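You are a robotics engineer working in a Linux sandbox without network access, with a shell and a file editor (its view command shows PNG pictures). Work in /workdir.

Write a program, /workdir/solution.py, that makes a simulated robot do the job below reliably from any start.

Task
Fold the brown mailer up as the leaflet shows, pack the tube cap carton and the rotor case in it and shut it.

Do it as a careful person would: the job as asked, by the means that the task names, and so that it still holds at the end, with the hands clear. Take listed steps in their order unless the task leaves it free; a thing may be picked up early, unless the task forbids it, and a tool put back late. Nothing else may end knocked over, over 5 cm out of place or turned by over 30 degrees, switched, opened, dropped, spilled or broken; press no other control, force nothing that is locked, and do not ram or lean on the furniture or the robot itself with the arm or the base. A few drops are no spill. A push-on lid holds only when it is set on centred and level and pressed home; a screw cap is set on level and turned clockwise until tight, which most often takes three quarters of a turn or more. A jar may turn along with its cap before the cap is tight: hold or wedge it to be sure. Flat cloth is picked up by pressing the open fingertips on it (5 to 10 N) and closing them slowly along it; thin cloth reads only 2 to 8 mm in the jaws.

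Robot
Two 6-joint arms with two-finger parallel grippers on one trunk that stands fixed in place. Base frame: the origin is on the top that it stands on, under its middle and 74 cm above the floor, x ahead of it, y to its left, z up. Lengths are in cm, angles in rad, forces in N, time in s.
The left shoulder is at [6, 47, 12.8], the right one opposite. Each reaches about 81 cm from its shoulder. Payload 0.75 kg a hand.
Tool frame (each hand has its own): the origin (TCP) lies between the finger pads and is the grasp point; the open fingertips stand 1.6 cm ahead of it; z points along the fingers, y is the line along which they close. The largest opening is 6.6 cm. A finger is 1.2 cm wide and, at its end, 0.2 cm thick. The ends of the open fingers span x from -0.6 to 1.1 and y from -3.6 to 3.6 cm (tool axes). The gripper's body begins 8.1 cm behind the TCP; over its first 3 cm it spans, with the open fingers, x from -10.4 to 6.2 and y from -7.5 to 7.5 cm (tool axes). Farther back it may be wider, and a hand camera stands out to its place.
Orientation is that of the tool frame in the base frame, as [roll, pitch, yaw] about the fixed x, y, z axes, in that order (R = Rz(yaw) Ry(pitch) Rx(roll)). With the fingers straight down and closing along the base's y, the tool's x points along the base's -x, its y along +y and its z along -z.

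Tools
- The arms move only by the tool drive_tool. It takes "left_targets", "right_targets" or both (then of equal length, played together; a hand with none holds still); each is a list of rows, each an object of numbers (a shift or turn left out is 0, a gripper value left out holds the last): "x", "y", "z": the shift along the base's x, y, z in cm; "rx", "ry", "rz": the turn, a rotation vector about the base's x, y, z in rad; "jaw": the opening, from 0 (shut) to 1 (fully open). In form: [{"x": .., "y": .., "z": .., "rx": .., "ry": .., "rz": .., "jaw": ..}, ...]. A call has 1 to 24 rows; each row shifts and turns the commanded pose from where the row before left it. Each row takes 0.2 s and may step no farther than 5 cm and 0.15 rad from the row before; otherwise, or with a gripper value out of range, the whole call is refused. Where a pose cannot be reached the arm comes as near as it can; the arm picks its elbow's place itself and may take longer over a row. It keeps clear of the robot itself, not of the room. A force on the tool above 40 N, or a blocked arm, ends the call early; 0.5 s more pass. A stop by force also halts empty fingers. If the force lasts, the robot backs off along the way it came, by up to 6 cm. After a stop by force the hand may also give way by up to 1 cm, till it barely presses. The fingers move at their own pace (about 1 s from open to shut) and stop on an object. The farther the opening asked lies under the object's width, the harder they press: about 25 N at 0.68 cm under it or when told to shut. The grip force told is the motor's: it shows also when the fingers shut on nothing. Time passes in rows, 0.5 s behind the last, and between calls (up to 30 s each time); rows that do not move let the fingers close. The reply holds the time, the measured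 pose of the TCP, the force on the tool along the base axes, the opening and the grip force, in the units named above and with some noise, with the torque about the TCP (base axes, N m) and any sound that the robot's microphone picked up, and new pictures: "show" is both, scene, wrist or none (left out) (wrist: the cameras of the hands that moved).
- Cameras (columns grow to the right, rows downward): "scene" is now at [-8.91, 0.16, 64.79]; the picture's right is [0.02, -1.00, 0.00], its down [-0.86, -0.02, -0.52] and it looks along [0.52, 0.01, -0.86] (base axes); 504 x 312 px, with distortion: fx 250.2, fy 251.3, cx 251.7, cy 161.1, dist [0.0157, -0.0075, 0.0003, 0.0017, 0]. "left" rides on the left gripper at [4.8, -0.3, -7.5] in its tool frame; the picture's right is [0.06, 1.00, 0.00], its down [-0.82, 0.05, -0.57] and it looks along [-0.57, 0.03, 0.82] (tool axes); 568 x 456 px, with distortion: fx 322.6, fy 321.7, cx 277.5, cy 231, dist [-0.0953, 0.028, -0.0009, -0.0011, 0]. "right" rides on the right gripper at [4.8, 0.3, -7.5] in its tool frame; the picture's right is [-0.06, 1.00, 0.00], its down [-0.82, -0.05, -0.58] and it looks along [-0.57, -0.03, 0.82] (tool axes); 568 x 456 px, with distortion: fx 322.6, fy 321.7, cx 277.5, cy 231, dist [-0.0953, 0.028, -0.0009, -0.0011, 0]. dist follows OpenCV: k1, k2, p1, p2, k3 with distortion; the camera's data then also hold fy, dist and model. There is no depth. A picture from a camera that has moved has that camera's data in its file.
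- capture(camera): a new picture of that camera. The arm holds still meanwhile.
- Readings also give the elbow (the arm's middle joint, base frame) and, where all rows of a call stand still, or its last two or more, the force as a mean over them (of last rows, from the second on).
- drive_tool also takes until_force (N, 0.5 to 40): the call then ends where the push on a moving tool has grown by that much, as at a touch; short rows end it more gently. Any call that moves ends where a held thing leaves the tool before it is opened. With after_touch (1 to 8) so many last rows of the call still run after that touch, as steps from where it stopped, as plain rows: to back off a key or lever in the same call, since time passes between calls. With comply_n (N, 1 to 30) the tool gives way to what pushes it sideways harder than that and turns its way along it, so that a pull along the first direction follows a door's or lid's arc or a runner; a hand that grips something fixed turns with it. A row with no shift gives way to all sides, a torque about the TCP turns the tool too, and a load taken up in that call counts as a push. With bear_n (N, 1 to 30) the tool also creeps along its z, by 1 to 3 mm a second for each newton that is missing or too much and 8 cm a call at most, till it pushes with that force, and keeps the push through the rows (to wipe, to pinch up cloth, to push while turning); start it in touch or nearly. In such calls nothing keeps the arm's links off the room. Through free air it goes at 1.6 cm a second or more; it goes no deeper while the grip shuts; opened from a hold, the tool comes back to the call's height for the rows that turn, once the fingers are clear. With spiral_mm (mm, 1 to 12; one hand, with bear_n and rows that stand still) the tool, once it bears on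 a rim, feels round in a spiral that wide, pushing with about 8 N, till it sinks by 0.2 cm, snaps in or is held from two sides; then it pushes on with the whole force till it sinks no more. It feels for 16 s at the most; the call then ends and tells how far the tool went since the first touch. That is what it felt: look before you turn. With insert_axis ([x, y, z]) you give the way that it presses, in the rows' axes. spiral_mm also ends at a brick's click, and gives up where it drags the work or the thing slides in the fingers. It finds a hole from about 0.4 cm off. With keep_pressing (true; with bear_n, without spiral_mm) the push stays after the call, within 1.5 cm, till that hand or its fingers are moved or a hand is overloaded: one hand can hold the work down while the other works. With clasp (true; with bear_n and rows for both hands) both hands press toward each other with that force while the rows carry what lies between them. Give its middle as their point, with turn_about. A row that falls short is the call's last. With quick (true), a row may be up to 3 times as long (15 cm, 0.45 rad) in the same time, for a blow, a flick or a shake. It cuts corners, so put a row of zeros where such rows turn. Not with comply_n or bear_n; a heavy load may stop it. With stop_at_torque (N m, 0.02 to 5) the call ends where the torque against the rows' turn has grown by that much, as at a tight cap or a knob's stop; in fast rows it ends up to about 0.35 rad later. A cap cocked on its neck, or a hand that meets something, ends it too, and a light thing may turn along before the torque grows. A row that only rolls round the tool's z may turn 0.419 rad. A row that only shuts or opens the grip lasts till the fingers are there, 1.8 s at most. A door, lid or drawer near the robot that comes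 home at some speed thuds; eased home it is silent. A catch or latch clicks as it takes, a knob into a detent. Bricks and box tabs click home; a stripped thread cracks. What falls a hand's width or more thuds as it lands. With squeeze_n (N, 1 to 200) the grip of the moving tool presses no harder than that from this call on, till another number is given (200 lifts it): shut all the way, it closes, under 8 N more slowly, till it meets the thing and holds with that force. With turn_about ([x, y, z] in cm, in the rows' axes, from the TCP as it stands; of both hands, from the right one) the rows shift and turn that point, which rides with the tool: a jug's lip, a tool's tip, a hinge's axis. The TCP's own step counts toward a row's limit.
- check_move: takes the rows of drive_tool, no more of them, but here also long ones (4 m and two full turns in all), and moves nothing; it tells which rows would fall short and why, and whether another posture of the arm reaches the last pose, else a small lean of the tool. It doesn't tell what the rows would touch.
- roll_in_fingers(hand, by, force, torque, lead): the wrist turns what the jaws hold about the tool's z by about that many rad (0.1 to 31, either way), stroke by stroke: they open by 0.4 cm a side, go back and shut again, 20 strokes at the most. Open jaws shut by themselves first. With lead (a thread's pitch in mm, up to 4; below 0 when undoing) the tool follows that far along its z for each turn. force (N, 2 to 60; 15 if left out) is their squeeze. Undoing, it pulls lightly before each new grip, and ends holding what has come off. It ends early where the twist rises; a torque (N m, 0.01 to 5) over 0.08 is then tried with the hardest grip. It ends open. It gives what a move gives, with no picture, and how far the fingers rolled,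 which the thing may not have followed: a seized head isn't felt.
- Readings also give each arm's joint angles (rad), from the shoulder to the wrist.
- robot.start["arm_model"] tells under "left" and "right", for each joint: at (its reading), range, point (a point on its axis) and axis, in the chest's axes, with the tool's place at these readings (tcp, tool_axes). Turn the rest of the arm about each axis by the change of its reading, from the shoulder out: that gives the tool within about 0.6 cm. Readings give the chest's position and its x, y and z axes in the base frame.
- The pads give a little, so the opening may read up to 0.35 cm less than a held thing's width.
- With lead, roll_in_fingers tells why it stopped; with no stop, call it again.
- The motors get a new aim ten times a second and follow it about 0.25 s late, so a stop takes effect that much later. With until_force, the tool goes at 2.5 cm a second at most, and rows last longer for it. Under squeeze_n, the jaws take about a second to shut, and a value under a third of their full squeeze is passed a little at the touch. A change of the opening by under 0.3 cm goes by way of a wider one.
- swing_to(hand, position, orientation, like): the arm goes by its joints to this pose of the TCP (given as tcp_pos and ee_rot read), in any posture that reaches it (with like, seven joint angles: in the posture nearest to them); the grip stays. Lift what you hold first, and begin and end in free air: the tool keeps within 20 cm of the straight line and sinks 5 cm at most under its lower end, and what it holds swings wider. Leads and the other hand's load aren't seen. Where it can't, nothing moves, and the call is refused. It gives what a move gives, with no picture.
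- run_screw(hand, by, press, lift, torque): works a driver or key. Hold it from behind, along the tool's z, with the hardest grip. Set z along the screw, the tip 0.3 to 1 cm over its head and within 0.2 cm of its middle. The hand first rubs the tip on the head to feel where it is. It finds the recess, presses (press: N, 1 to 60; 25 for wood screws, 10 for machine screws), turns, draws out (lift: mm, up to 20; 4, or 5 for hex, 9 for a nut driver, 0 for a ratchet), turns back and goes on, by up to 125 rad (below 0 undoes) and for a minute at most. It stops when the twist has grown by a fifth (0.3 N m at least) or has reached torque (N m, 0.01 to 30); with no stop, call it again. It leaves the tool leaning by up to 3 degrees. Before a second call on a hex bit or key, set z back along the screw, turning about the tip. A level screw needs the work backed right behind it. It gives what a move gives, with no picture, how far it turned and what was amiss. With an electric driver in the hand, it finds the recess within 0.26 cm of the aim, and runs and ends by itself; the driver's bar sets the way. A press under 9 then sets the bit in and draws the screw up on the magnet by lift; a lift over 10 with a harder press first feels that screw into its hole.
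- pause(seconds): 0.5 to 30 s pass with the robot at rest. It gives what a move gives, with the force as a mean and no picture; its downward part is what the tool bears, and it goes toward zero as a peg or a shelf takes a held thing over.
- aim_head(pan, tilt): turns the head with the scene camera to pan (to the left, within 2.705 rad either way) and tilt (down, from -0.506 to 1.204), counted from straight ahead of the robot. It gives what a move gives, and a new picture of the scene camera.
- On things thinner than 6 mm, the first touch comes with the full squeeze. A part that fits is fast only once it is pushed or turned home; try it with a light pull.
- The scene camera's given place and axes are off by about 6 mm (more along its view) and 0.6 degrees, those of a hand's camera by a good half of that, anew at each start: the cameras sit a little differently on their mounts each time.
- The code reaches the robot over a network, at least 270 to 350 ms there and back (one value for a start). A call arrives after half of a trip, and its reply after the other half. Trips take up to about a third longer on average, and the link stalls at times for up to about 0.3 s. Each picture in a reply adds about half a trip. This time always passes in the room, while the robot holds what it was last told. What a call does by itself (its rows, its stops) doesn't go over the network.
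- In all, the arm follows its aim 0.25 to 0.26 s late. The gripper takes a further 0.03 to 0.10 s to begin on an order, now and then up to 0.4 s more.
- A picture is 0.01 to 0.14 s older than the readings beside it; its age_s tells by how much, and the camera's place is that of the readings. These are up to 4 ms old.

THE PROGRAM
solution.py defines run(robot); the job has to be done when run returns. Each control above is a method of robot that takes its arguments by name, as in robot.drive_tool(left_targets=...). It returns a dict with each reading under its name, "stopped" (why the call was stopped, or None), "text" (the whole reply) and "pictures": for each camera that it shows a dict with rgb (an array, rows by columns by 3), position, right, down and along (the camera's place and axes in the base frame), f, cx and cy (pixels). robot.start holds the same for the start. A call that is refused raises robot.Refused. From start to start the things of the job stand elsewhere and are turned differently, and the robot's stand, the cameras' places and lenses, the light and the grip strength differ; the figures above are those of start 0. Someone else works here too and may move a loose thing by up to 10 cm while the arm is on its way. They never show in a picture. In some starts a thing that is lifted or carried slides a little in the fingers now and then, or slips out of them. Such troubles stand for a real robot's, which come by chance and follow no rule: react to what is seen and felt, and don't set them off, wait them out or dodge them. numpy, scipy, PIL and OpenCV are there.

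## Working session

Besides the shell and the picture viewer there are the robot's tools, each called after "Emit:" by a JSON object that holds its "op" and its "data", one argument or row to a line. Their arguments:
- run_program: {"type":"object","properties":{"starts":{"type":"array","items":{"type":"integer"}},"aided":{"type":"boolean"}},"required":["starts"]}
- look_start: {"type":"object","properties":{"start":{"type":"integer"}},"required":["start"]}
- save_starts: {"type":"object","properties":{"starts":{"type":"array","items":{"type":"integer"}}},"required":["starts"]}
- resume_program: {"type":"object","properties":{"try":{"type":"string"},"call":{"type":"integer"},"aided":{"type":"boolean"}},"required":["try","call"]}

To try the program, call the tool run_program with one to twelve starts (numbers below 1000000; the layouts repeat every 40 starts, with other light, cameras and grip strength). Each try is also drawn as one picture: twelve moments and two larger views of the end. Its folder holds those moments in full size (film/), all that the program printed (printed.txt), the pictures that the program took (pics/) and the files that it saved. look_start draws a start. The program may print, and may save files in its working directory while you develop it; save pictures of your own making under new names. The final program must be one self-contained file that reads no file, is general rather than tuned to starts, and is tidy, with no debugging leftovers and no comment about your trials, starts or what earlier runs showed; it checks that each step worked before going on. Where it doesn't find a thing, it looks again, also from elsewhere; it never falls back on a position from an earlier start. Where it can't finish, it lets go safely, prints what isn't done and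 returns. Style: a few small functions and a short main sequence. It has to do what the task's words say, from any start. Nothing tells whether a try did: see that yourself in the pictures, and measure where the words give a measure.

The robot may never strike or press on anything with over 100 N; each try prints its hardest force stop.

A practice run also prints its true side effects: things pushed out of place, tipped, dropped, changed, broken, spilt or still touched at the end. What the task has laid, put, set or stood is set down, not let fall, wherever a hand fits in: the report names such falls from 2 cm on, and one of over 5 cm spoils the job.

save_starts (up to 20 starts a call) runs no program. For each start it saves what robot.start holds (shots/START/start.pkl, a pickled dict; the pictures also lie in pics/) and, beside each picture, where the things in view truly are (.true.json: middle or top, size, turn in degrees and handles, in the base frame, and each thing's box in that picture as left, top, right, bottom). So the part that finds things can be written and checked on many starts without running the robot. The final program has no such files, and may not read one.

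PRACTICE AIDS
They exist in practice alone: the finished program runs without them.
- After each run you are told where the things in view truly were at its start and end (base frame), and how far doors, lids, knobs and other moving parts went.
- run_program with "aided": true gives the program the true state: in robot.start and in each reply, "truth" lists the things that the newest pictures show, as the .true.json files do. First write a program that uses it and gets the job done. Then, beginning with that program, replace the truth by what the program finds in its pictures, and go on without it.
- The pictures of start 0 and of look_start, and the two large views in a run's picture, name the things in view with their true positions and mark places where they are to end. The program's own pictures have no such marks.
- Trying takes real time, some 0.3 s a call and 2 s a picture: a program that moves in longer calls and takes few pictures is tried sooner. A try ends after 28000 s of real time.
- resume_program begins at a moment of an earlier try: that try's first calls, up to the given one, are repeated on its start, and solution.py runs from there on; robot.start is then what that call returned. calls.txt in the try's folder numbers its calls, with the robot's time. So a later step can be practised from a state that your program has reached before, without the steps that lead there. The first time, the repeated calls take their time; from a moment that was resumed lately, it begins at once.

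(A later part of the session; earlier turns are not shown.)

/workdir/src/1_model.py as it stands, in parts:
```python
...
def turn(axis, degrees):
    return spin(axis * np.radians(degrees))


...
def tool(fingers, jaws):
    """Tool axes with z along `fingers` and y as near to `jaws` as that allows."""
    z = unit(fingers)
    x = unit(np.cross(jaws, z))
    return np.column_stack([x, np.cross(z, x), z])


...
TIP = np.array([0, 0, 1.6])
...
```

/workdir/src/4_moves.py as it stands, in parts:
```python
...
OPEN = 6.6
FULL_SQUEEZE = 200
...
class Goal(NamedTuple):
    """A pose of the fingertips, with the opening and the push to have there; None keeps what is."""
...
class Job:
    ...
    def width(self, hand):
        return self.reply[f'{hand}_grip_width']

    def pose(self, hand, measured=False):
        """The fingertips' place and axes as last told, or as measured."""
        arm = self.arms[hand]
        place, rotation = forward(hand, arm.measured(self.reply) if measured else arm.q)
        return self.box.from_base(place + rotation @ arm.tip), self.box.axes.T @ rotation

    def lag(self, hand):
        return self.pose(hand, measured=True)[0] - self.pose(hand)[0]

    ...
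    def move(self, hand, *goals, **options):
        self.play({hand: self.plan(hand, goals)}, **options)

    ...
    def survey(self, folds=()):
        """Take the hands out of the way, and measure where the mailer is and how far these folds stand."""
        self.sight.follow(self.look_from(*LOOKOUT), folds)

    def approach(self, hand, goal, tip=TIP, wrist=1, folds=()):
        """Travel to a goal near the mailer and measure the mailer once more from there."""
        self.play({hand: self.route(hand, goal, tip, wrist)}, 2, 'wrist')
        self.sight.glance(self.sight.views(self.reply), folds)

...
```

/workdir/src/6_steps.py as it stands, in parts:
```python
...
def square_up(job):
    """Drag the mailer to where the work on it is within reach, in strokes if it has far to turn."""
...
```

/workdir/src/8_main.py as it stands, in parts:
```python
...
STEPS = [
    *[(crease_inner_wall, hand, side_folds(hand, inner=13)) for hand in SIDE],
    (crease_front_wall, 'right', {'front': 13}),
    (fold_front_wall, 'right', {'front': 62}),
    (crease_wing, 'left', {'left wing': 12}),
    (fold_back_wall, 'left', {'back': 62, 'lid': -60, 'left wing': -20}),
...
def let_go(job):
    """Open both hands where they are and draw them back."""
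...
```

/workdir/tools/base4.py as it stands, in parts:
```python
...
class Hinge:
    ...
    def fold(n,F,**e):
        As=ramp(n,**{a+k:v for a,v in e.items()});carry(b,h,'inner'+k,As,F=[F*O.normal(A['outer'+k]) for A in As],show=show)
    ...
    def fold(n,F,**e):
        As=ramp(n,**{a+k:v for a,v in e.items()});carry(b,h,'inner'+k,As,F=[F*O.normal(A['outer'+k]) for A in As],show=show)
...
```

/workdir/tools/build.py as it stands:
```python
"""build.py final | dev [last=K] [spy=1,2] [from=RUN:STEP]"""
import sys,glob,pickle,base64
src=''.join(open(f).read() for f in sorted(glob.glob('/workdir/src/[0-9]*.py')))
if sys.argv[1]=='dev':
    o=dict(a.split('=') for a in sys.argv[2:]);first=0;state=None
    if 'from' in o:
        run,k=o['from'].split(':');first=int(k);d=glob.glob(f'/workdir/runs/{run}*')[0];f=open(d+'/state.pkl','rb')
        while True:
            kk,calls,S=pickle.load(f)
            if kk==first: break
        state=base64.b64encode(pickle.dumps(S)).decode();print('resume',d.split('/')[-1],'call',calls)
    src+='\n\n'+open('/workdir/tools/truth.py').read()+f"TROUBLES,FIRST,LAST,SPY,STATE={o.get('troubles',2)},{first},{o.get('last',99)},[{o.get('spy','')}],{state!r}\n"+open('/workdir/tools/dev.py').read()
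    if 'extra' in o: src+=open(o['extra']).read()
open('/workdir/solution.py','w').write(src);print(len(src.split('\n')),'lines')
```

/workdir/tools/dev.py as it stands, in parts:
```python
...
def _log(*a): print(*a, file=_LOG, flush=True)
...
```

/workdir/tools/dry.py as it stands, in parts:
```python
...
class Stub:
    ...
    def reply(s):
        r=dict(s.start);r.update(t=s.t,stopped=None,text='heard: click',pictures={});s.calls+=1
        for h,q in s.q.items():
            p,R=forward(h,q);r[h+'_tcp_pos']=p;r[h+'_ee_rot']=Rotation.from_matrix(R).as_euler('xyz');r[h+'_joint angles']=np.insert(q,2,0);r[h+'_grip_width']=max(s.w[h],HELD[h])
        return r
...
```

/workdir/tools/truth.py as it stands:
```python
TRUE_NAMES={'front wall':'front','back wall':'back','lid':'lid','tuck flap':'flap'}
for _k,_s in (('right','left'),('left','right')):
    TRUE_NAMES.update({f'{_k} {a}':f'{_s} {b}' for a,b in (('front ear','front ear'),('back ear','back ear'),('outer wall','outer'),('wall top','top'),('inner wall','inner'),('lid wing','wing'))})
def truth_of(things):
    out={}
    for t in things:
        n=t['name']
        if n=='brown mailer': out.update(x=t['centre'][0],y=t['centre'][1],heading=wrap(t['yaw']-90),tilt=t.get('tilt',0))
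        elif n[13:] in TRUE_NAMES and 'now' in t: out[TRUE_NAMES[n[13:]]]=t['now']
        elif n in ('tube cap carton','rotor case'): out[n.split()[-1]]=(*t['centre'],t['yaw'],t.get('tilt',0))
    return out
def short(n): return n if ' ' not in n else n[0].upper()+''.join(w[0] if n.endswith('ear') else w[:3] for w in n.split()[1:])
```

Emit:
{"op": "run_program", "data": {
  "starts": [19,25,3,30,36],
  "aided": true
}}

```text
start 19: the program ran to its end; ended at 237 s after 63 calls; force stops 0; side effects: none; picture: runs/063_start19/film.png
truly, at the start (base frame, cm): brown mailer middle [13.2, 2.3, 0.2], turned 92.0 degrees; tube cap carton middle [18.2, 34.1, 0.9], turned -81.0 degrees; brown mailer inside top [12.8, 2.2, 0.3], turned 92.0 degrees; rotor case middle [7.0, -33.0, 0.9], turned 152.0 degrees; brown mailer left front ear middle [21.5, -7.7, 0.2], turned to -0.0 degrees (shut 90.0, open 0.0); brown mailer front wall middle [21.2, 2.6, 0.2], turned to 0.0 degrees (shut 90.0, open 0.0); brown mailer left outer wall middle [13.6, -9.0, 0.2], turned to -0.0 degrees (shut 90.0, open 0.0); brown mailer left wall top middle [13.7, -12.3, 0.2], turned to -0.0 degrees (shut 90.0, open 0.0); brown mailer left inner wall middle [13.8, -15.5, 0.2], turned to -0.0 degrees (shut 90.0, open 0.0); brown mailer right front ear middle [20.7, 12.8, 0.2], turned to -0.0 degrees (shut 90.0, open 0.0); brown mailer left back ear middle [5.6, -8.3, 0.2], turned to 0.0 degrees (shut 90.0, open 0.0); brown mailer right outer wall middle [12.7, 13.5, 0.2], turned to -0.0 degrees (shut 90.0, open 0.0); brown mailer back wall middle [5.0, 1.9, 0.2], turned to -0.0 degrees (shut 90.0, open 0.0); brown mailer right inner wall middle [12.5, 20.0, 0.2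], turned to -0.0 degrees (shut 90.0, open 0.0); brown mailer right wall top middle [12.6, 16.8, 0.2], turned to -0.0 degrees (shut 90.0, open 0.0); brown mailer right back ear middle [4.8, 12.2, 0.2], turned to 0.0 degrees (shut 90.0, open 0.0)
truly, at the end (base frame, cm): brown mailer middle [22.2, 0.5, 0.2], turned 88.0 degrees; tube cap carton middle [18.2, 34.1, 0.9], turned -81.0 degrees; brown mailer inside top [21.8, 0.5, 0.3], turned 88.0 degrees; rotor case middle [7.0, -33.0, 0.9], turned 152.0 degrees; brown mailer right inner wall middle [22.9, 18.0, 1.4], turned to 25.9 degrees (shut 90.0, open 0.0); brown mailer left inner wall middle [21.5, -17.3, 0.4], turned to 6.9 degrees (shut 90.0, open 0.0); brown mailer right wall top middle [22.8, 15.1, 0.2], turned to -0.4 degrees (shut 90.0, open 0.0); brown mailer left wall top middle [21.6, -14.1, 0.2], turned to -1.3 degrees (shut 90.0, open 0.0); brown mailer right front ear middle [30.6, 10.4, 0.2], turned to 0.4 degrees (shut 90.0, open 0.0); brown mailer right outer wall middle [22.7, 11.8, 0.2], turned to 0.3 degrees (shut 90.0, open 0.0); brown mailer left front ear middle [29.7, -10.1, 0.2], turned to 0.1 degrees (shut 90.0, open 0.0); brown mailer left outer wall middle [21.7, -10.8, 0.2], turned to -0.2 degrees (shut 90.0, open 0.0); brown mailer right back ear middle [14.7, 11.1, 0.2], turned to 0.3 degrees (shut 90.0, open 0.0); brown mailer left back ear middle [13.8, -9.4, 0.2], turned to 0.1 degrees (shut 90.0, open 0.0); brown mailer front wall middle [30.3, 0.2, 0.2], turned to 0.3 degrees (shut 90.0, open 0.0); brown mailer right lid wing middle [6.5, 10.5, 0.2], turned to 0.2 degrees (shut 90.0, open 0.0)
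truly, parts that move: brown mailer left front ear turns from 90 (shut) to 0 (open) degrees: -0 at the start, -0 to 0.1 on the way, 0.1 at the end; brown mailer front wall turns from 90 (shut) to 0 (open) degrees: 0 at the start, 0 to 0.3 on the way, 0.3 at the end; brown mailer left outer wall turns from 90 (shut) to 0 (open) degrees: -0 at the start, -0.3 to 0.1 on the way, -0.2 at the end; brown mailer left wall top turns from 90 (shut) to 0 (open) degrees: -0 at the start, -1.4 to 1.1 on the way, -1.3 at the end; brown mailer left inner wall turns from 90 (shut) to 0 (open) degrees: -0 at the start, -0 to 6.9 on the way, 6.9 at the end; brown mailer right front ear turns from 90 (shut) to 0 (open) degrees: -0 at the start, -0 to 0.4 on the way, 0.4 at the end; brown mailer left back ear turns from 90 (shut) to 0 (open) degrees: 0 at the start, 0 to 0.1 on the way, 0.1 at the end; brown mailer right outer wall turns from 90 (shut) to 0 (open) degrees: -0 at the start, -0.2 to 0.3 on the way, 0.3 at the end

start 25: the program ran to its end; ended at 198 s after 55 calls; force stops 0; side effects: none; picture: runs/063_start25/film.png
truly, at the start (base frame, cm): brown mailer middle [23.4, 3.7, 0.2], turned 76.0 degrees; tube cap carton middle [1.4, 23.2, 0.9], turned -107.0 degrees; brown mailer inside top [23.0, 3.8, 0.3], turned 76.0 degrees; rotor case middle [4.2, -16.1, 0.9], turned -4.0 degrees; brown mailer left front ear middle [28.7, -8.1, 0.2], turned to -0.0 degrees (shut 90.0, open 0.0); brown mailer front wall middle [31.2, 1.8, 0.2], turned to 0.0 degrees (shut 90.0, open 0.0); brown mailer left outer wall middle [20.7, -7.3, 0.2], turned to -0.0 degrees (shut 90.0, open 0.0); brown mailer left wall top middle [20.0, -10.5, 0.2], turned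 to -0.0 degrees (shut 90.0, open 0.0); brown mailer left inner wall middle [19.2, -13.6, 0.2], turned to -0.0 degrees (shut 90.0, open 0.0); brown mailer right inner wall middle [27.6, 21.0, 0.2], turned to -0.0 degrees (shut 90.0, open 0.0); brown mailer right wall top middle [26.8, 17.9, 0.2], turned to -0.0 degrees (shut 90.0, open 0.0); brown mailer right front ear middle [33.5, 11.8, 0.2], turned to -0.0 degrees (shut 90.0, open 0.0); brown mailer right outer wall middle [26.0, 14.7, 0.2], turned to -0.0 degrees (shut 90.0, open 0.0); brown mailer left back ear middle [13.3, -4.4, 0.2], turned to 0.0 degrees (shut 90.0, open 0.0); brown mailer back wall middle [15.5, 5.6, 0.2], turned to -0.0 degrees (shut 90.0, open 0.0); brown mailer right back ear middle [18.1, 15.5, 0.2], turned to 0.0 degrees (shut 90.0, open 0.0)
truly, at the end (base frame, cm): brown mailer middle [22.9, -1.2, 0.2], turned 89.0 degrees; tube cap carton middle [1.4, 23.2, 0.9], turned -107.0 degrees; brown mailer inside top [22.5, -1.2, 0.3], turned 89.0 degrees; rotor case middle [4.7, -21.2, 0.9], turned -2.0 degrees; brown mailer right inner wall middle [23.2, 16.6, 0.2], turned to 0.3 degrees (shut 90.0, open 0.0); brown mailer left inner wall middle [22.6, -18.9, 0.2], turned to 0.1 degrees (shut 90.0, open 0.0); brown mailer left wall top middle [22.6, -15.7, 0.2], turned to 0.5 degrees (shut 90.0, open 0.0); brown mailer right wall top middle [23.1, 13.4, 0.2], turned to 1.1 degrees (shut 90.0, open 0.0); brown mailer left front ear middle [30.7, -11.5, 0.2], turned to 0.0 degrees (shut 90.0, open 0.0); brown mailer left outer wall middle [22.7, -12.5, 0.2], turned to -0.0 degrees (shut 90.0, open 0.0); brown mailer right front ear middle [31.0, 8.9, 0.2], turned to 0.0 degrees (shut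 90.0, open 0.0); brown mailer right outer wall middle [23.1, 10.1, 0.2], turned to -0.1 degrees (shut 90.0, open 0.0); brown mailer left back ear middle [14.7, -11.3, 0.2], turned to 0.1 degrees (shut 90.0, open 0.0); brown mailer right back ear middle [15.1, 9.2, 0.2], turned to 0.0 degrees (shut 90.0, open 0.0); brown mailer front wall middle [30.9, -1.3, 0.2], turned to 0.1 degrees (shut 90.0, open 0.0); brown mailer left lid wing middle [6.7, -10.2, 0.2], turned to 0.1 degrees (shut 90.0, open 0.0)
truly, parts that move: brown mailer left front ear turns from 90 (shut) to 0 (open) degrees: -0 at the start, -0 to 0.1 on the way, 0 at the end; brown mailer front wall turns from 90 (shut) to 0 (open) degrees: 0 at the start, 0 to 0.1 on the way, 0.1 at the end; brown mailer left outer wall turns from 90 (shut) to 0 (open) degrees: -0 at the start, -0.1 to -0 on the way, -0 at the end; brown mailer left wall top turns from 90 (shut) to 0 (open) degrees: -0 at the start, -0 to 0.6 on the way, 0.5 at the end; brown mailer left inner wall turns from 90 (shut) to 0 (open) degrees: -0 at the start, -0 to 0.1 on the way, 0.1 at the end; brown mailer right inner wall turns from 90 (shut) to 0 (open) degrees: -0 at the start, -0 to 1.7 on the way, 0.3 at the end; brown mailer right wall top turns from 90 (shut) to 0 (open) degrees: -0 at the start, -0.8 to 1.1 on the way, 1.1 at the end; brown mailer right front ear turns from 90 (shut) to 0 (open) degrees: -0 at the start, -0 to 0.1 on the way, 0 at the end

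start 3: the program ran to its end; ended at 217 s after 59 calls; force stops 0; side effects: none; picture: runs/063_start3/film.png
truly, at the start (base frame, cm): brown mailer middle [13.5, -1.0, 0.2], turned 103.0 degrees; tube cap carton middle [11.0, 30.9, 0.9], turned -15.0 degrees; brown mailer inside top [13.1, -1.0, 0.3], turned 103.0 degrees; rotor case middle [3.5, -23.1, 0.9], turned -10.0 degrees; brown mailer left front ear middle [23.5, -9.2, 0.2], turned to -0.0 degrees (shut 90.0, open 0.0); brown mailer front wall middle [21.4, 0.8, 0.2], turned to 0.0 degrees (shut 90.0, open 0.0); brown mailer left wall top middle [16.7, -15.2, 0.2], turned to -0.0 degrees (shut 90.0, open 0.0); brown mailer left outer wall middle [16.0, -12.0, 0.2], turned to -0.0 degrees (shut 90.0, open 0.0); brown mailer left inner wall middle [17.4, -18.3, 0.2], turned to -0.0 degrees (shut 90.0, open 0.0); brown mailer right front ear middle [19.0, 10.8, 0.2], turned to -0.0 degrees (shut 90.0, open 0.0); brown mailer left back ear middle [8.0, -12.7, 0.2], turned to 0.0 degrees (shut 90.0, open 0.0); brown mailer right outer wall middle [11.0, 10.1, 0.2], turned to -0.0 degrees (shut 90.0, open 0.0); brown mailer right wall top middle [10.3, 13.3, 0.2], turned to -0.0 degrees (shut 90.0, open 0.0); brown mailer right inner wall middle [9.6, 16.4, 0.2], turned to -0.0 degrees (shut 90.0, open 0.0); brown mailer back wall middle [5.6, -2.7, 0.2], turned to -0.0 degrees (shut 90.0, open 0.0); brown mailer left lid wing middle [-0.1, -13.6, 0.2], turned to 0.0 degrees (shut 90.0, open 0.0)
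truly, at the end (base frame, cm): brown mailer middle [23.5, -0.7, 0.2], turned 90.0 degrees; tube cap carton middle [11.0, 30.9, 0.9], turned -15.0 degrees; brown mailer inside top [23.1, -0.7, 0.3], turned 90.0 degrees; rotor case middle [3.5, -23.1, 0.9], turned -10.0 degrees; brown mailer left inner wall middle [23.5, -18.4, 0.2], turned to -0.0 degrees (shut 90.0, open 0.0); brown mailer right inner wall middle [23.5, 17.1, 0.2], turned to 2.5 degrees (shut 90.0, open 0.0); brown mailer left wall top middle [23.5, -15.2, 0.2], turned to 0.8 degrees (shut 90.0, open 0.0); brown mailer right wall top middle [23.5, 13.9, 0.2], turned to -1.4 degrees (shut 90.0, open 0.0); brown mailer left front ear middle [31.5, -10.9, 0.2], turned to 0.2 degrees (shut 90.0, open 0.0); brown mailer left outer wall middle [23.5, -12.0, 0.2], turned to 0.1 degrees (shut 90.0, open 0.0); brown mailer right front ear middle [31.5, 9.6, 0.2], turned to 0.3 degrees (shut 90.0, open 0.0); brown mailer right outer wall middle [23.5, 10.6, 0.2], turned to -0.1 degrees (shut 90.0, open 0.0); brown mailer left back ear middle [15.6, -10.9, 0.2], turned to 0.2 degrees (shut 90.0, open 0.0); brown mailer right back ear middle [15.6, 9.6, 0.2], turned to 0.2 degrees (shut 90.0, open 0.0); brown mailer front wall middle [31.6, -0.7, 0.2], turned to 0.2 degrees (shut 90.0, open 0.0); brown mailer left lid wing middle [7.5, -10.0, 0.2], turned to 0.1 degrees (shut 90.0, open 0.0)
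truly, parts that move: brown mailer left front ear turns from 90 (shut) to 0 (open) degrees: -0 at the start, -0 to 0.2 on the way, 0.2 at the end; brown mailer front wall turns from 90 (shut) to 0 (open) degrees: 0 at the start, 0 to 0.3 on the way, 0.2 at the end; brown mailer left wall top turns from 90 (shut) to 0 (open) degrees: -0 at the start, -0 to 1.2 on the way, 0.8 at the end; brown mailer left outer wall turns from 90 (shut) to 0 (open) degrees: -0 at the start, -0.1 to 0.1 on the way, 0.1 at the end; brown mailer left inner wall turns from 90 (shut) to 0 (open) degrees: -0 at the start, -0 to -0 on the way, -0 at the end; brown mailer right front ear turns from 90 (shut) to 0 (open) degrees: -0 at the start, -0 to 0.3 on the way, 0.3 at the end; brown mailer left back ear turns from 90 (shut) to 0 (open) degrees: 0 at the start, 0 to 0.2 on the way, 0.2 at the end; brown mailer right outer wall turns from 90 (shut) to 0 (open) degrees: -0 at the start, -0.1 to -0 on the way, -0.1 at the end

start 30: the program ran to its end; ended at 256 s after 75 calls; force stops 0; side effects: none; picture: runs/063_start30/film.png
truly, at the start (base frame, cm): brown mailer middle [14.4, 0.8, 0.2], turned -116.0 degrees; tube cap carton middle [19.4, -28.1, 0.9], turned 31.0 degrees; brown mailer inside top [14.8, 0.6, 0.3], turned -116.0 degrees; rotor case middle [14.6, 29.4, 0.9], turned 96.0 degrees; brown mailer tuck flap middle [35.6, -9.6, 0.2], turned to -0.0 degrees (shut 90.0, open 0.0); brown mailer lid middle [28.8, -6.3, 0.2], turned to -0.0 degrees (shut 90.0, open 0.0); brown mailer right lid wing middle [24.7, -14.7, 0.2], turned to 0.0 degrees (shut 90.0, open 0.0); brown mailer left lid wing middle [32.9, 2.1, 0.2], turned to 0.0 degrees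 (shut 90.0, open 0.0); brown mailer back wall middle [21.7, -2.8, 0.2], turned to -0.0 degrees (shut 90.0, open 0.0); mailer leaflet middle [47.9, 9.6, 13.3], turned -81.0 degrees; brown mailer right back ear middle [17.1, -11.9, 0.2], turned to 0.0 degrees (shut 90.0, open 0.0); brown mailer left back ear middle [26.0, 6.5, 0.2], turned to 0.0 degrees (shut 90.0, open 0.0); brown mailer left inner wall middle [22.2, 16.7, 0.2], turned to -0.0 degrees (shut 90.0, open 0.0); brown mailer left wall top middle [20.8, 13.9, 0.2], turned to -0.0 degrees (shut 90.0, open 0.0); brown mailer right outer wall middle [9.4, -9.4, 0.2], turned to -0.0 degrees (shut 90.0, open 0.0); brown mailer left outer wall middle [19.3, 10.9, 0.2], turned to -0.0 degrees (shut 90.0, open 0.0)
truly, at the end (base frame, cm): brown mailer middle [22.8, -0.6, 0.2], turned 94.0 degrees; tube cap carton middle [19.8, -35.3, 0.9], turned -1.0 degrees; brown mailer inside top [22.4, -0.6, 0.3], turned 94.0 degrees; rotor case middle [14.6, 29.4, 0.9], turned 96.0 degrees; brown mailer right inner wall middle [21.5, 17.1, 0.8], turned to 15.0 degrees (shut 90.0, open 0.0); brown mailer left inner wall middle [24.1, -18.3, 0.2], turned to 0.0 degrees (shut 90.0, open 0.0); brown mailer left wall top middle [23.8, -15.1, 0.2], turned to 0.7 degrees (shut 90.0, open 0.0); brown mailer right wall top middle [21.8, 14.0, 0.2], turned to -1.0 degrees (shut 90.0, open 0.0); brown mailer right front ear middle [30.0, 10.2, 0.2], turned to 1.1 degrees (shut 90.0, open 0.0); brown mailer left outer wall middle [23.6, -11.8, 0.2], turned to 0.2 degrees (shut 90.0, open 0.0); brown mailer right outer wall middle [22.0, 10.7, 0.2], turned to -0.1 degrees (shut 90.0, open 0.0); brown mailer left front ear middle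 [31.5, -10.2, 0.2], turned to 1.0 degrees (shut 90.0, open 0.0); mailer leaflet middle [47.9, 9.6, 13.3], turned -81.0 degrees; brown mailer left back ear middle [15.6, -11.3, 0.2], turned to 0.6 degrees (shut 90.0, open 0.0); brown mailer right back ear middle [14.1, 9.1, 0.2], turned to 0.6 degrees (shut 90.0, open 0.0); brown mailer front wall middle [30.8, 0.0, 0.2], turned to 0.2 degrees (shut 90.0, open 0.0)
truly, parts that move: brown mailer tuck flap turns from 90 (shut) to 0 (open) degrees: -0 at the start, -0 to -0 on the way, 0 at the end; brown mailer lid turns from 90 (shut) to 0 (open) degrees: -0 at the start, -0 to 0.1 on the way, 0.1 at the end; brown mailer right lid wing turns from 90 (shut) to 0 (open) degrees: 0 at the start, 0 to 0.5 on the way, 0.5 at the end; brown mailer left lid wing turns from 90 (shut) to 0 (open) degrees: 0 at the start, 0 to 0.4 on the way, 0.4 at the end; brown mailer back wall turns from 90 (shut) to 0 (open) degrees: -0 at the start, -0.2 to -0 on the way, -0.1 at the end; brown mailer right back ear turns from 90 (shut) to 0 (open) degrees: 0 at the start, 0 to 0.7 on the way, 0.6 at the end; brown mailer left back ear turns from 90 (shut) to 0 (open) degrees: 0 at the start, 0 to 0.7 on the way, 0.6 at the end; brown mailer left inner wall turns from 90 (shut) to 0 (open) degrees: -0 at the start, -0 to -0 on the way, 0 at the end

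start 36: the program ran to its end; ended at 180 s after 47 calls; force stops 0; side effects: none; picture: runs/063_start36/film.png
truly, at the start (base frame, cm): brown mailer middle [16.3, -9.4, 0.2], turned 105.0 degrees; tube cap carton middle [0.0, 23.3, 0.9], turned -102.0 degrees; brown mailer inside top [15.9, -9.5, 0.3], turned 105.0 degrees; rotor case middle [7.6, -31.3, 0.9], turned 63.0 degrees; brown mailer left inner wall middle [21.0, -26.6, 0.2], turned to -0.0 degrees (shut 90.0, open 0.0); brown mailer left wall top middle [20.2, -23.5, 0.2], turned to -0.0 degrees (shut 90.0, open 0.0); brown mailer left front ear middle [26.7, -17.2, 0.2], turned to -0.0 degrees (shut 90.0, open 0.0); brown mailer left outer wall middle [19.3, -20.3, 0.2], turned to -0.0 degrees (shut 90.0, open 0.0); brown mailer left back ear middle [11.3, -21.4, 0.2], turned to 0.0 degrees (shut 90.0, open 0.0); brown mailer front wall middle [24.1, -7.3, 0.2], turned to 0.0 degrees (shut 90.0, open 0.0); brown mailer left lid wing middle [3.3, -22.7, 0.2], turned to 0.0 degrees (shut 90.0, open 0.0); brown mailer back wall middle [8.5, -11.5, 0.2], turned to -0.0 degrees (shut 90.0, open 0.0)
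truly, at the end (base frame, cm): brown mailer middle [22.5, 1.2, 0.2], turned 93.0 degrees; tube cap carton middle [0.0, 23.3, 0.9], turned -102.0 degrees; brown mailer inside top [22.1, 1.2, 0.3], turned 93.0 degrees; rotor case middle [7.6, -31.3, 0.9], turned 63.0 degrees; brown mailer right inner wall middle [21.7, 18.9, 0.2], turned to 0.2 degrees (shut 90.0, open 0.0); brown mailer right wall top middle [21.9, 15.8, 0.2], turned to 1.3 degrees (shut 90.0, open 0.0); brown mailer left inner wall middle [23.3, -16.6, 0.2], turned to 0.0 degrees (shut 90.0, open 0.0); brown mailer right front ear middle [30.0, 11.8, 0.2], turned to 0.4 degrees (shut 90.0, open 0.0); brown mailer right outer wall middle [22.0, 12.5, 0.2], turned to -0.0 degrees (shut 90.0, open 0.0); brown mailer left wall top middle [23.2, -13.4, 0.2], turned to 0.6 degrees (shut 90.0, open 0.0); brown mailer left outer wall middle [23.0, -10.1, 0.2], turned to -0.0 degrees (shut 90.0, open 0.0); brown mailer left front ear middle [30.9, -8.7, 0.2], turned to 0.1 degrees (shut 90.0, open 0.0); brown mailer right back ear middle [14.1, 11.1, 0.2], turned to 0.1 degrees (shut 90.0, open 0.0); brown mailer left back ear middle [15.0, -9.4, 0.2], turned to 0.1 degrees (shut 90.0, open 0.0); brown mailer front wall middle [30.6, 1.5, 0.2], turned to 0.3 degrees (shut 90.0, open 0.0); brown mailer back wall middle [14.4, 0.8, 0.2], turned to -0.0 degrees (shut 90.0, open 0.0)
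truly, parts that move: brown mailer left inner wall turns from 90 (shut) to 0 (open) degrees: -0 at the start, -0 to 0.1 on the way, 0 at the end; brown mailer left wall top turns from 90 (shut) to 0 (open) degrees: -0 at the start, -0 to 0.7 on the way, 0.6 at the end; brown mailer left front ear turns from 90 (shut) to 0 (open) degrees: -0 at the start, -0 to 0.1 on the way, 0.1 at the end; brown mailer left outer wall turns from 90 (shut) to 0 (open) degrees: -0 at the start, -0.1 to -0 on the way, -0 at the end; brown mailer left back ear turns from 90 (shut) to 0 (open) degrees: 0 at the start, 0 to 0.1 on the way, 0.1 at the end; brown mailer front wall turns from 90 (shut) to 0 (open) degrees: 0 at the start, 0 to 0.3 on the way, 0.3 at the end; brown mailer left lid wing turns from 90 (shut) to 0 (open) degrees: 0 at the start, 0 to 0 on the way, 0 at the end; brown mailer back wall turns from 90 (shut) to 0 (open) degrees: -0 at the start, -0 to -0 on the way, -0 at the end
```

```bash
cd /workdir; for d in runs/063*; do echo "## $d"; grep -E "crease<|<crease|PROBE|^!" $d/log.txt | grep -v approach | sed -E 's/^[0-9]+ [0-9]+s //; s/crease<crease_//; s/grip<crease/grip/; s/stopped.*/STOP/' | cut -c1-120 | head -16; done
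```

```text
## runs/063_start19
inner_wall l[2.5 14.2 0.5] lag[0.2 0.5 -0.1] F15 w6.06 rot[0.9 0.3 1.3] 
inner_wall l[2.7 14.7 0.3] lag[-0. 0. -0.] F13 w5.97 rot[0.5 0.1 -0. ] 
grip l[2.7 14.7 0.3] lag[-0. 0.1 -0. ] F19 w5.61 rot[0.6 0.2 -0.1] 
inner_wall l[2.7 14.7 0.3] lag[-0.3 -0.3 -1.5] F6 w0.00 rot[-1.4 0.7 -0.1] 
inner_wall l[2.7 14.7 8.3] lag[-0. 0. -0.2] F7 w5.85 rot[0.1 -0.3 -0.2] 
! crease_inner_wall (left) did not take.
inner_wall l[2.5 14.2 0.5] lag[0.2 0.8 -0.1] F21 w6.18 rot[0.9 0.5 1.8] 
inner_wall l[2.7 15. 0.3] lag[-0.1 0. -0. ] F14 w5.94 rot[0.1 0.1 0.4] 
grip l[2.7 15. 0.3] lag[-0.1 0.3 -0. ] F18 w4.86 rot[0.7 0. -0.2] 
inner_wall l[2.7 15. 0.3] lag[0. 0. 0.1] F29 w4.68 rot[-0.9 0.3 0.1] 
inner_wall l[2.7 15. 8.3] lag[-0.1 0. -0.1] F7 w5.88 rot[0. -0.1 -0.2] 
! crease_inner_wall (left) did not take.
inner_wall l[2.5 14.2 0.5] lag[0.1 0.4 -0.1] F17 w6.03 rot[0.6 0.4 1.1] 
inner_wall l[2.6 14.7 0.3] lag[-0. 0. -0.1] F14 w5.91 rot[0.1 -0.1 0.1] 
grip l[2.6 14.7 0.3] lag[-0. 0.1 -0. ] F18 w5.28 rot[0.5 -0.1 0. ] 
inner_wall l[2.6 14.7 0.3] lag[-0.1 0.1 -0.2] F27 w5.16 rot[-0.9 0.2 0.2] 
## runs/063_start25
inner_wall l[2.5 14.2 0.5] lag[0.2 0.4 0. ] F16 w6.04 rot[0.6 0.7 1.5] 
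inner_wall l[2.7 14.6 0.3] lag[-0.1 -0.1 0. ] F15 w5.95 rot[0.2 0.2 -0.3] 
grip l[2.7 14.6 0.3] lag[-0.1 -0.1 0. ] F18 w5.77 rot[0.2 0.2 -0.3] 
inner_wall l[2.7 14.6 0.3] lag[-0.2 -0.5 -1.5] F6 w0.00 rot[-1.6 0.8 -0.1] 
inner_wall l[2.7 14.6 8.3] lag[0.1 -0.1 0. ] F6 w5.92 rot[0.5 -0. 0.1] 
! crease_inner_wall (left) did not take.
inner_wall l[2.5 14.2 0.5] lag[-0. -0.2 0.1] F5 w5.89 rot[-0.1 0.2 -0.2] 
inner_wall l[2.5 14. 0.3] lag[0. 0.1 0. ] F16 w5.89 rot[0.5 0.3 0.2] 
grip l[2.5 14. 0.3] lag[0. 0.2 0. ] F15 w5.55 rot[0.7 0.4 -0.3] 
inner_wall l[2.5 14. 0.3] lag[-0.2 -0.5 -1.5] F6 w0.00 rot[-1.5 0.9 0.1] 
inner_wall l[2.5 14. 8.3] lag[0.1 -0.1 -0. ] F6 w5.92 rot[0.2 0.1 -0. ] 
! crease_inner_wall (left) did not take.
inner_wall l[2.5 14.2 0.5] lag[0.1 -0. 0.1] F6 w5.92 rot[0.2 0.2 0.3] 
inner_wall l[2.6 14.2 0.3] lag[-0.1 -0. 0.1] F14 w5.92 rot[0.2 0. 0.2] 
grip l[2.6 14.2 0.3] lag[-0.1 0.2 0.1] F17 w5.36 rot[0.8 0.2 -0.2] 
inner_wall l[2.6 14.2 0.3] lag[-0.1 -0.5 -1.4] F6 w0.00 rot[-1.5 1. -0. ] 
## runs/063_start3
inner_wall l[2.5 14.2 0.5] lag[0.1 1. -0.1] F33 w6.32 rot[1.6 0.7 2. ] 
inner_wall l[2.6 15.3 0.3] lag[-0. -0. 0.1] F17 w5.96 rot[0.1 -0. 0.3] 
grip l[2.6 15.3 0.3] lag[-0.1 -0.1 0. ] F19 w5.17 rot[0.1 0. -0. ] 
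inner_wall l[2.6 15.3 0.3] lag[-0.3 -0.4 -1.4] F7 w0.00 rot[-1.8 0.9 -0.1] 
inner_wall l[2.6 15.3 8.3] lag[-0.1 -0.1 0.1] F7 w5.87 rot[0.1 0.1 -0. ] 
! crease_inner_wall (left) did not take.
inner_wall l[2.5 14.2 0.5] lag[0.1 1.1 -0.1] F36 w6.28 rot[1.6 0.7 1.7] 
inner_wall l[2.6 15.3 0.3] lag[-0. -0.1 0.1] F18 w5.90 rot[0.1 -0. 0.1] 
grip l[2.6 15.3 0.3] lag[-0.1 -0.1 0.1] F20 w5.09 rot[0.1 -0. -0.2] 
inner_wall l[2.6 15.3 0.3] lag[-0.2 -0.4 -1.4] F7 w0.00 rot[-1.6 0.5 -0.1] 
inner_wall l[2.6 15.3 8.3] lag[-0.2 0. 0.1] F6 w5.81 rot[0. -0.1 -0.2] 
! crease_inner_wall (left) did not take.
inner_wall l[2.5 14.2 0.5] lag[0.1 1.2 -0.1] F33 w6.26 rot[1.3 0.8 2.2] 
inner_wall l[2.6 15.4 0.3] lag[-0. 0.1 0. ] F15 w5.98 rot[-0.1 -0.1 0.4] 
grip l[2.6 15.4 0.3] lag[-0.1 0. 0.1] F17 w4.66 rot[0.4 -0.1 -0.1] 
inner_wall l[2.6 15.4 0.3] lag[-0.3 -0.3 -1.6] F7 w0.00 rot[-1.6 1. -0.2] 
## runs/063_start30
inner_wall l[2.5 14.2 0.5] lag[0.2 1. 0. ] F33 w6.19 rot[1.5 0.8 2. ] 
inner_wall l[2.7 15.3 0.3] lag[-0. -0.1 0.1] F18 w5.90 rot[0.1 0.2 0.1] 
grip l[2.7 15.3 0.3] lag[-0.1 -0.1 0.1] F22 w5.16 rot[0.2 -0. -0. ] 
inner_wall l[2.7 15.3 0.3] lag[-0.3 -0.4 -1.4] F6 w0.00 rot[-1.6 0.8 -0.2] 
inner_wall l[2.7 15.3 8.3] lag[-0. -0.1 0. ] F6 w5.83 rot[0.2 0.1 -0.1] 
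! crease_inner_wall (left) did not take.
inner_wall l[2.5 14.2 0.5] lag[0.2 1.1 -0. ] F33 w6.19 rot[1.7 0.9 2.1] 
inner_wall l[2.7 15.3 0.3] lag[-0. -0.1 0.1] F16 w5.93 rot[0.1 0.1 0.2] 
grip l[2.7 15.3 0.3] lag[-0.1 -0.1 0.1] F19 w4.92 rot[0.4 0.1 -0.5] 
inner_wall l[2.7 15.3 0.3] lag[-0.1 -0.5 -1.2] F5 w0.74 rot[-1.2 0.4 -0. ] 
inner_wall l[2.7 15.3 8.3] lag[0. 0. -0.] F6 w5.86 rot[0.3 0.4 0. ] 
! crease_inner_wall (left) did not take.
inner_wall l[2.5 14.2 0.5] lag[0.1 1. -0. ] F31 w6.12 rot[1.7 1.1 1.9] 
inner_wall l[2.6 15.3 0.3] lag[-0. -0.1 0.1] F16 w5.88 rot[0.2 0.1 0.3] 
grip l[2.6 15.3 0.3] lag[-0.1 -0.1 0.1] F18 w5.06 rot[0.3 0.2 -0.1] 
inner_wall l[2.6 15.3 0.3] lag[-0.1 -0.2 0.3] F32 w4.78 rot[-1.5 0.2 0.2] 
## runs/063_start36
inner_wall l[2.5 14.2 0.5] lag[0.1 0.2 -0.1] F12 w5.97 rot[0.6 0.5 0.8] 
inner_wall l[2.6 14.4 0.3] lag[-0. 0. -0.1] F15 w5.94 rot[0.3 -0. 0.1] 
grip l[2.6 14.4 0.3] lag[-0. -0. -0.1] F17 w5.79 rot[0.3 -0. 0. ] 
inner_wall l[2.6 14.4 0.3] lag[-0.2 -0.3 -1.5] F6 w0.00 rot[-1.3 0.8 0.2] 
inner_wall l[2.6 14.4 8.3] lag[0. -0.1 -0. ] F7 w5.82 rot[0.2 0.1 -0. ] 
! crease_inner_wall (left) did not take.
inner_wall l[2.5 14.2 0.5] lag[0.1 0.3 -0.1] F13 w5.98 rot[0.7 0.3 0.6] 
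inner_wall l[2.6 14.5 0.3] lag[0. -0. -0.1] F15 w5.95 rot[0.4 -0. 0.1] 
grip l[2.6 14.5 0.3] lag[-0. 0.2 -0.1] F17 w5.38 rot[0.8 -0. -0.1] 
inner_wall l[2.6 14.5 0.3] lag[-0.3 -0.4 -1.6] F8 w0.00 rot[-1.4 0.9 -0. ] 
inner_wall l[2.6 14.5 8.3] lag[-0. -0. 0.] F6 w5.89 rot[0.1 -0. -0. ] 
! crease_inner_wall (left) did not take.
inner_wall l[2.5 14.2 0.5] lag[0.2 0.5 -0.1] F21 w6.06 rot[0.9 0.6 1.3] 
inner_wall l[2.7 14.7 0.3] lag[-0. -0. -0.1] F16 w5.90 rot[0.2 0.1 -0. ] 
grip l[2.7 14.7 0.3] lag[-0. -0.1 -0.1] F17 w5.66 rot[0.2 0. -0.2] 
inner_wall l[2.7 14.7 0.3] lag[-0.1 -0.4 -1.5] F7 w0.00 rot[-1.3 0.8 0. ] 
```

```bash
cd /workdir && cat > tools/x_crease.py <<'EOF'

def _probe(job, hand, edge, outward, fold, flip, name, t=-2, P=16, N=14, gap=0.65, slow=True, co=0, N2=None):
    jaw, press = OPEN, -P * Z
    spot = edge - (jaw - gap) * outward + 0.3 * Z
    tilted = lambda a: turn(np.cross(outward, Z), a) @ tool(-Z, -flip * outward)
    job.approach(hand, Goal(spot + 5 * Z, tilted(t), jaw), TIP + flip * jaw / 2 * V)
    job.move(hand, Goal(spot + Z), Goal(spot, force=-6 * Z, stride=0.4), Goal(force=press), show='wrist'); n0 = _D['n']
    l0 = job.lag(hand) @ outward
    if co: job.move(hand, *[Goal(spot + k * gap / 6 * outward, jaw=jaw - k * gap / 3, force=press) for k in (1, 2, 3)], wait=0, squeeze_n=N)
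    job.move(hand, Goal(jaw=0, force=press), wait=3, squeeze_n=N, show='wrist'); w0 = job.width(hand); f0 = norm(job.reply[hand + '_contact_force']); l1 = job.lag(hand) @ outward
    job.arms[hand].tip = TIP + flip * job.width(hand) / 2 * V
    spot = job.pose(hand)[0] + job.lag(hand) * [1, 1, 0]
    if slow: job.move(hand, *[Goal(spot, tilted(a), force=press) for a in np.r_[t:2:0.5]], wait=0)
    job.move(hand, *[Goal(spot, tilted(a), force=press) for a in (3.7, 7.4, 11)], show='wrist', squeeze_n=N2 or N, wait=3)
    T = truth_of(job.reply['truth']); w1 = job.width(hand)
    _log(f"PROBE {fold[:5]} {name} #{n0} lag {l0:.2f} {l1:.2f} w {w0:.2f} {w1:.2f} F {f0:.0f} {norm(job.reply[hand + '_contact_force']):.0f} wall {T.get(fold)}")
    job.move(hand, Goal(spot + (0 if w1 > 4 else 1) * Z, tilted(0), force=-6 * Z * (w1 > 4)), Goal(jaw=OPEN, force=-3 * Z * (w1 > 4)), Goal(jaw=OPEN), Goal(spot + 5 * Z), wait=0, squeeze_n=FULL_SQUEEZE)
def crease_inner_wall(job, hand):
    V_ = (('base', dict(gap=.3, P=19.5, N=18, slow=False)), ('gap', dict(slow=False)), ('slow', {}), ('t2.6', dict(t=-2.6)), ('co2.6', dict(t=-2.6, co=1)), ('t3.2', dict(t=-3.2, N=9, N2=14)))
    for h, args in (('right', (np.array([11, -3, 0]), U, 'front', 1)), ('left', (np.array([2.5, 20.5, 0]), V, 'left inner', -1))):
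        for name, kw in V_[h == 'left':]:
            try: _probe(job, h, *args, name, **kw)
            except Trouble as t: _log('PROBE', name, t); let_go(job); job.survey()
        job.survey(); square_up(job)
    raise SystemExit
STEPS[0] = (crease_inner_wall, *STEPS[0][1:])
EOF
python3 tools/build.py dev troubles=3 last=3 extra=tools/x_crease.py
```

```text
1464 lines
```

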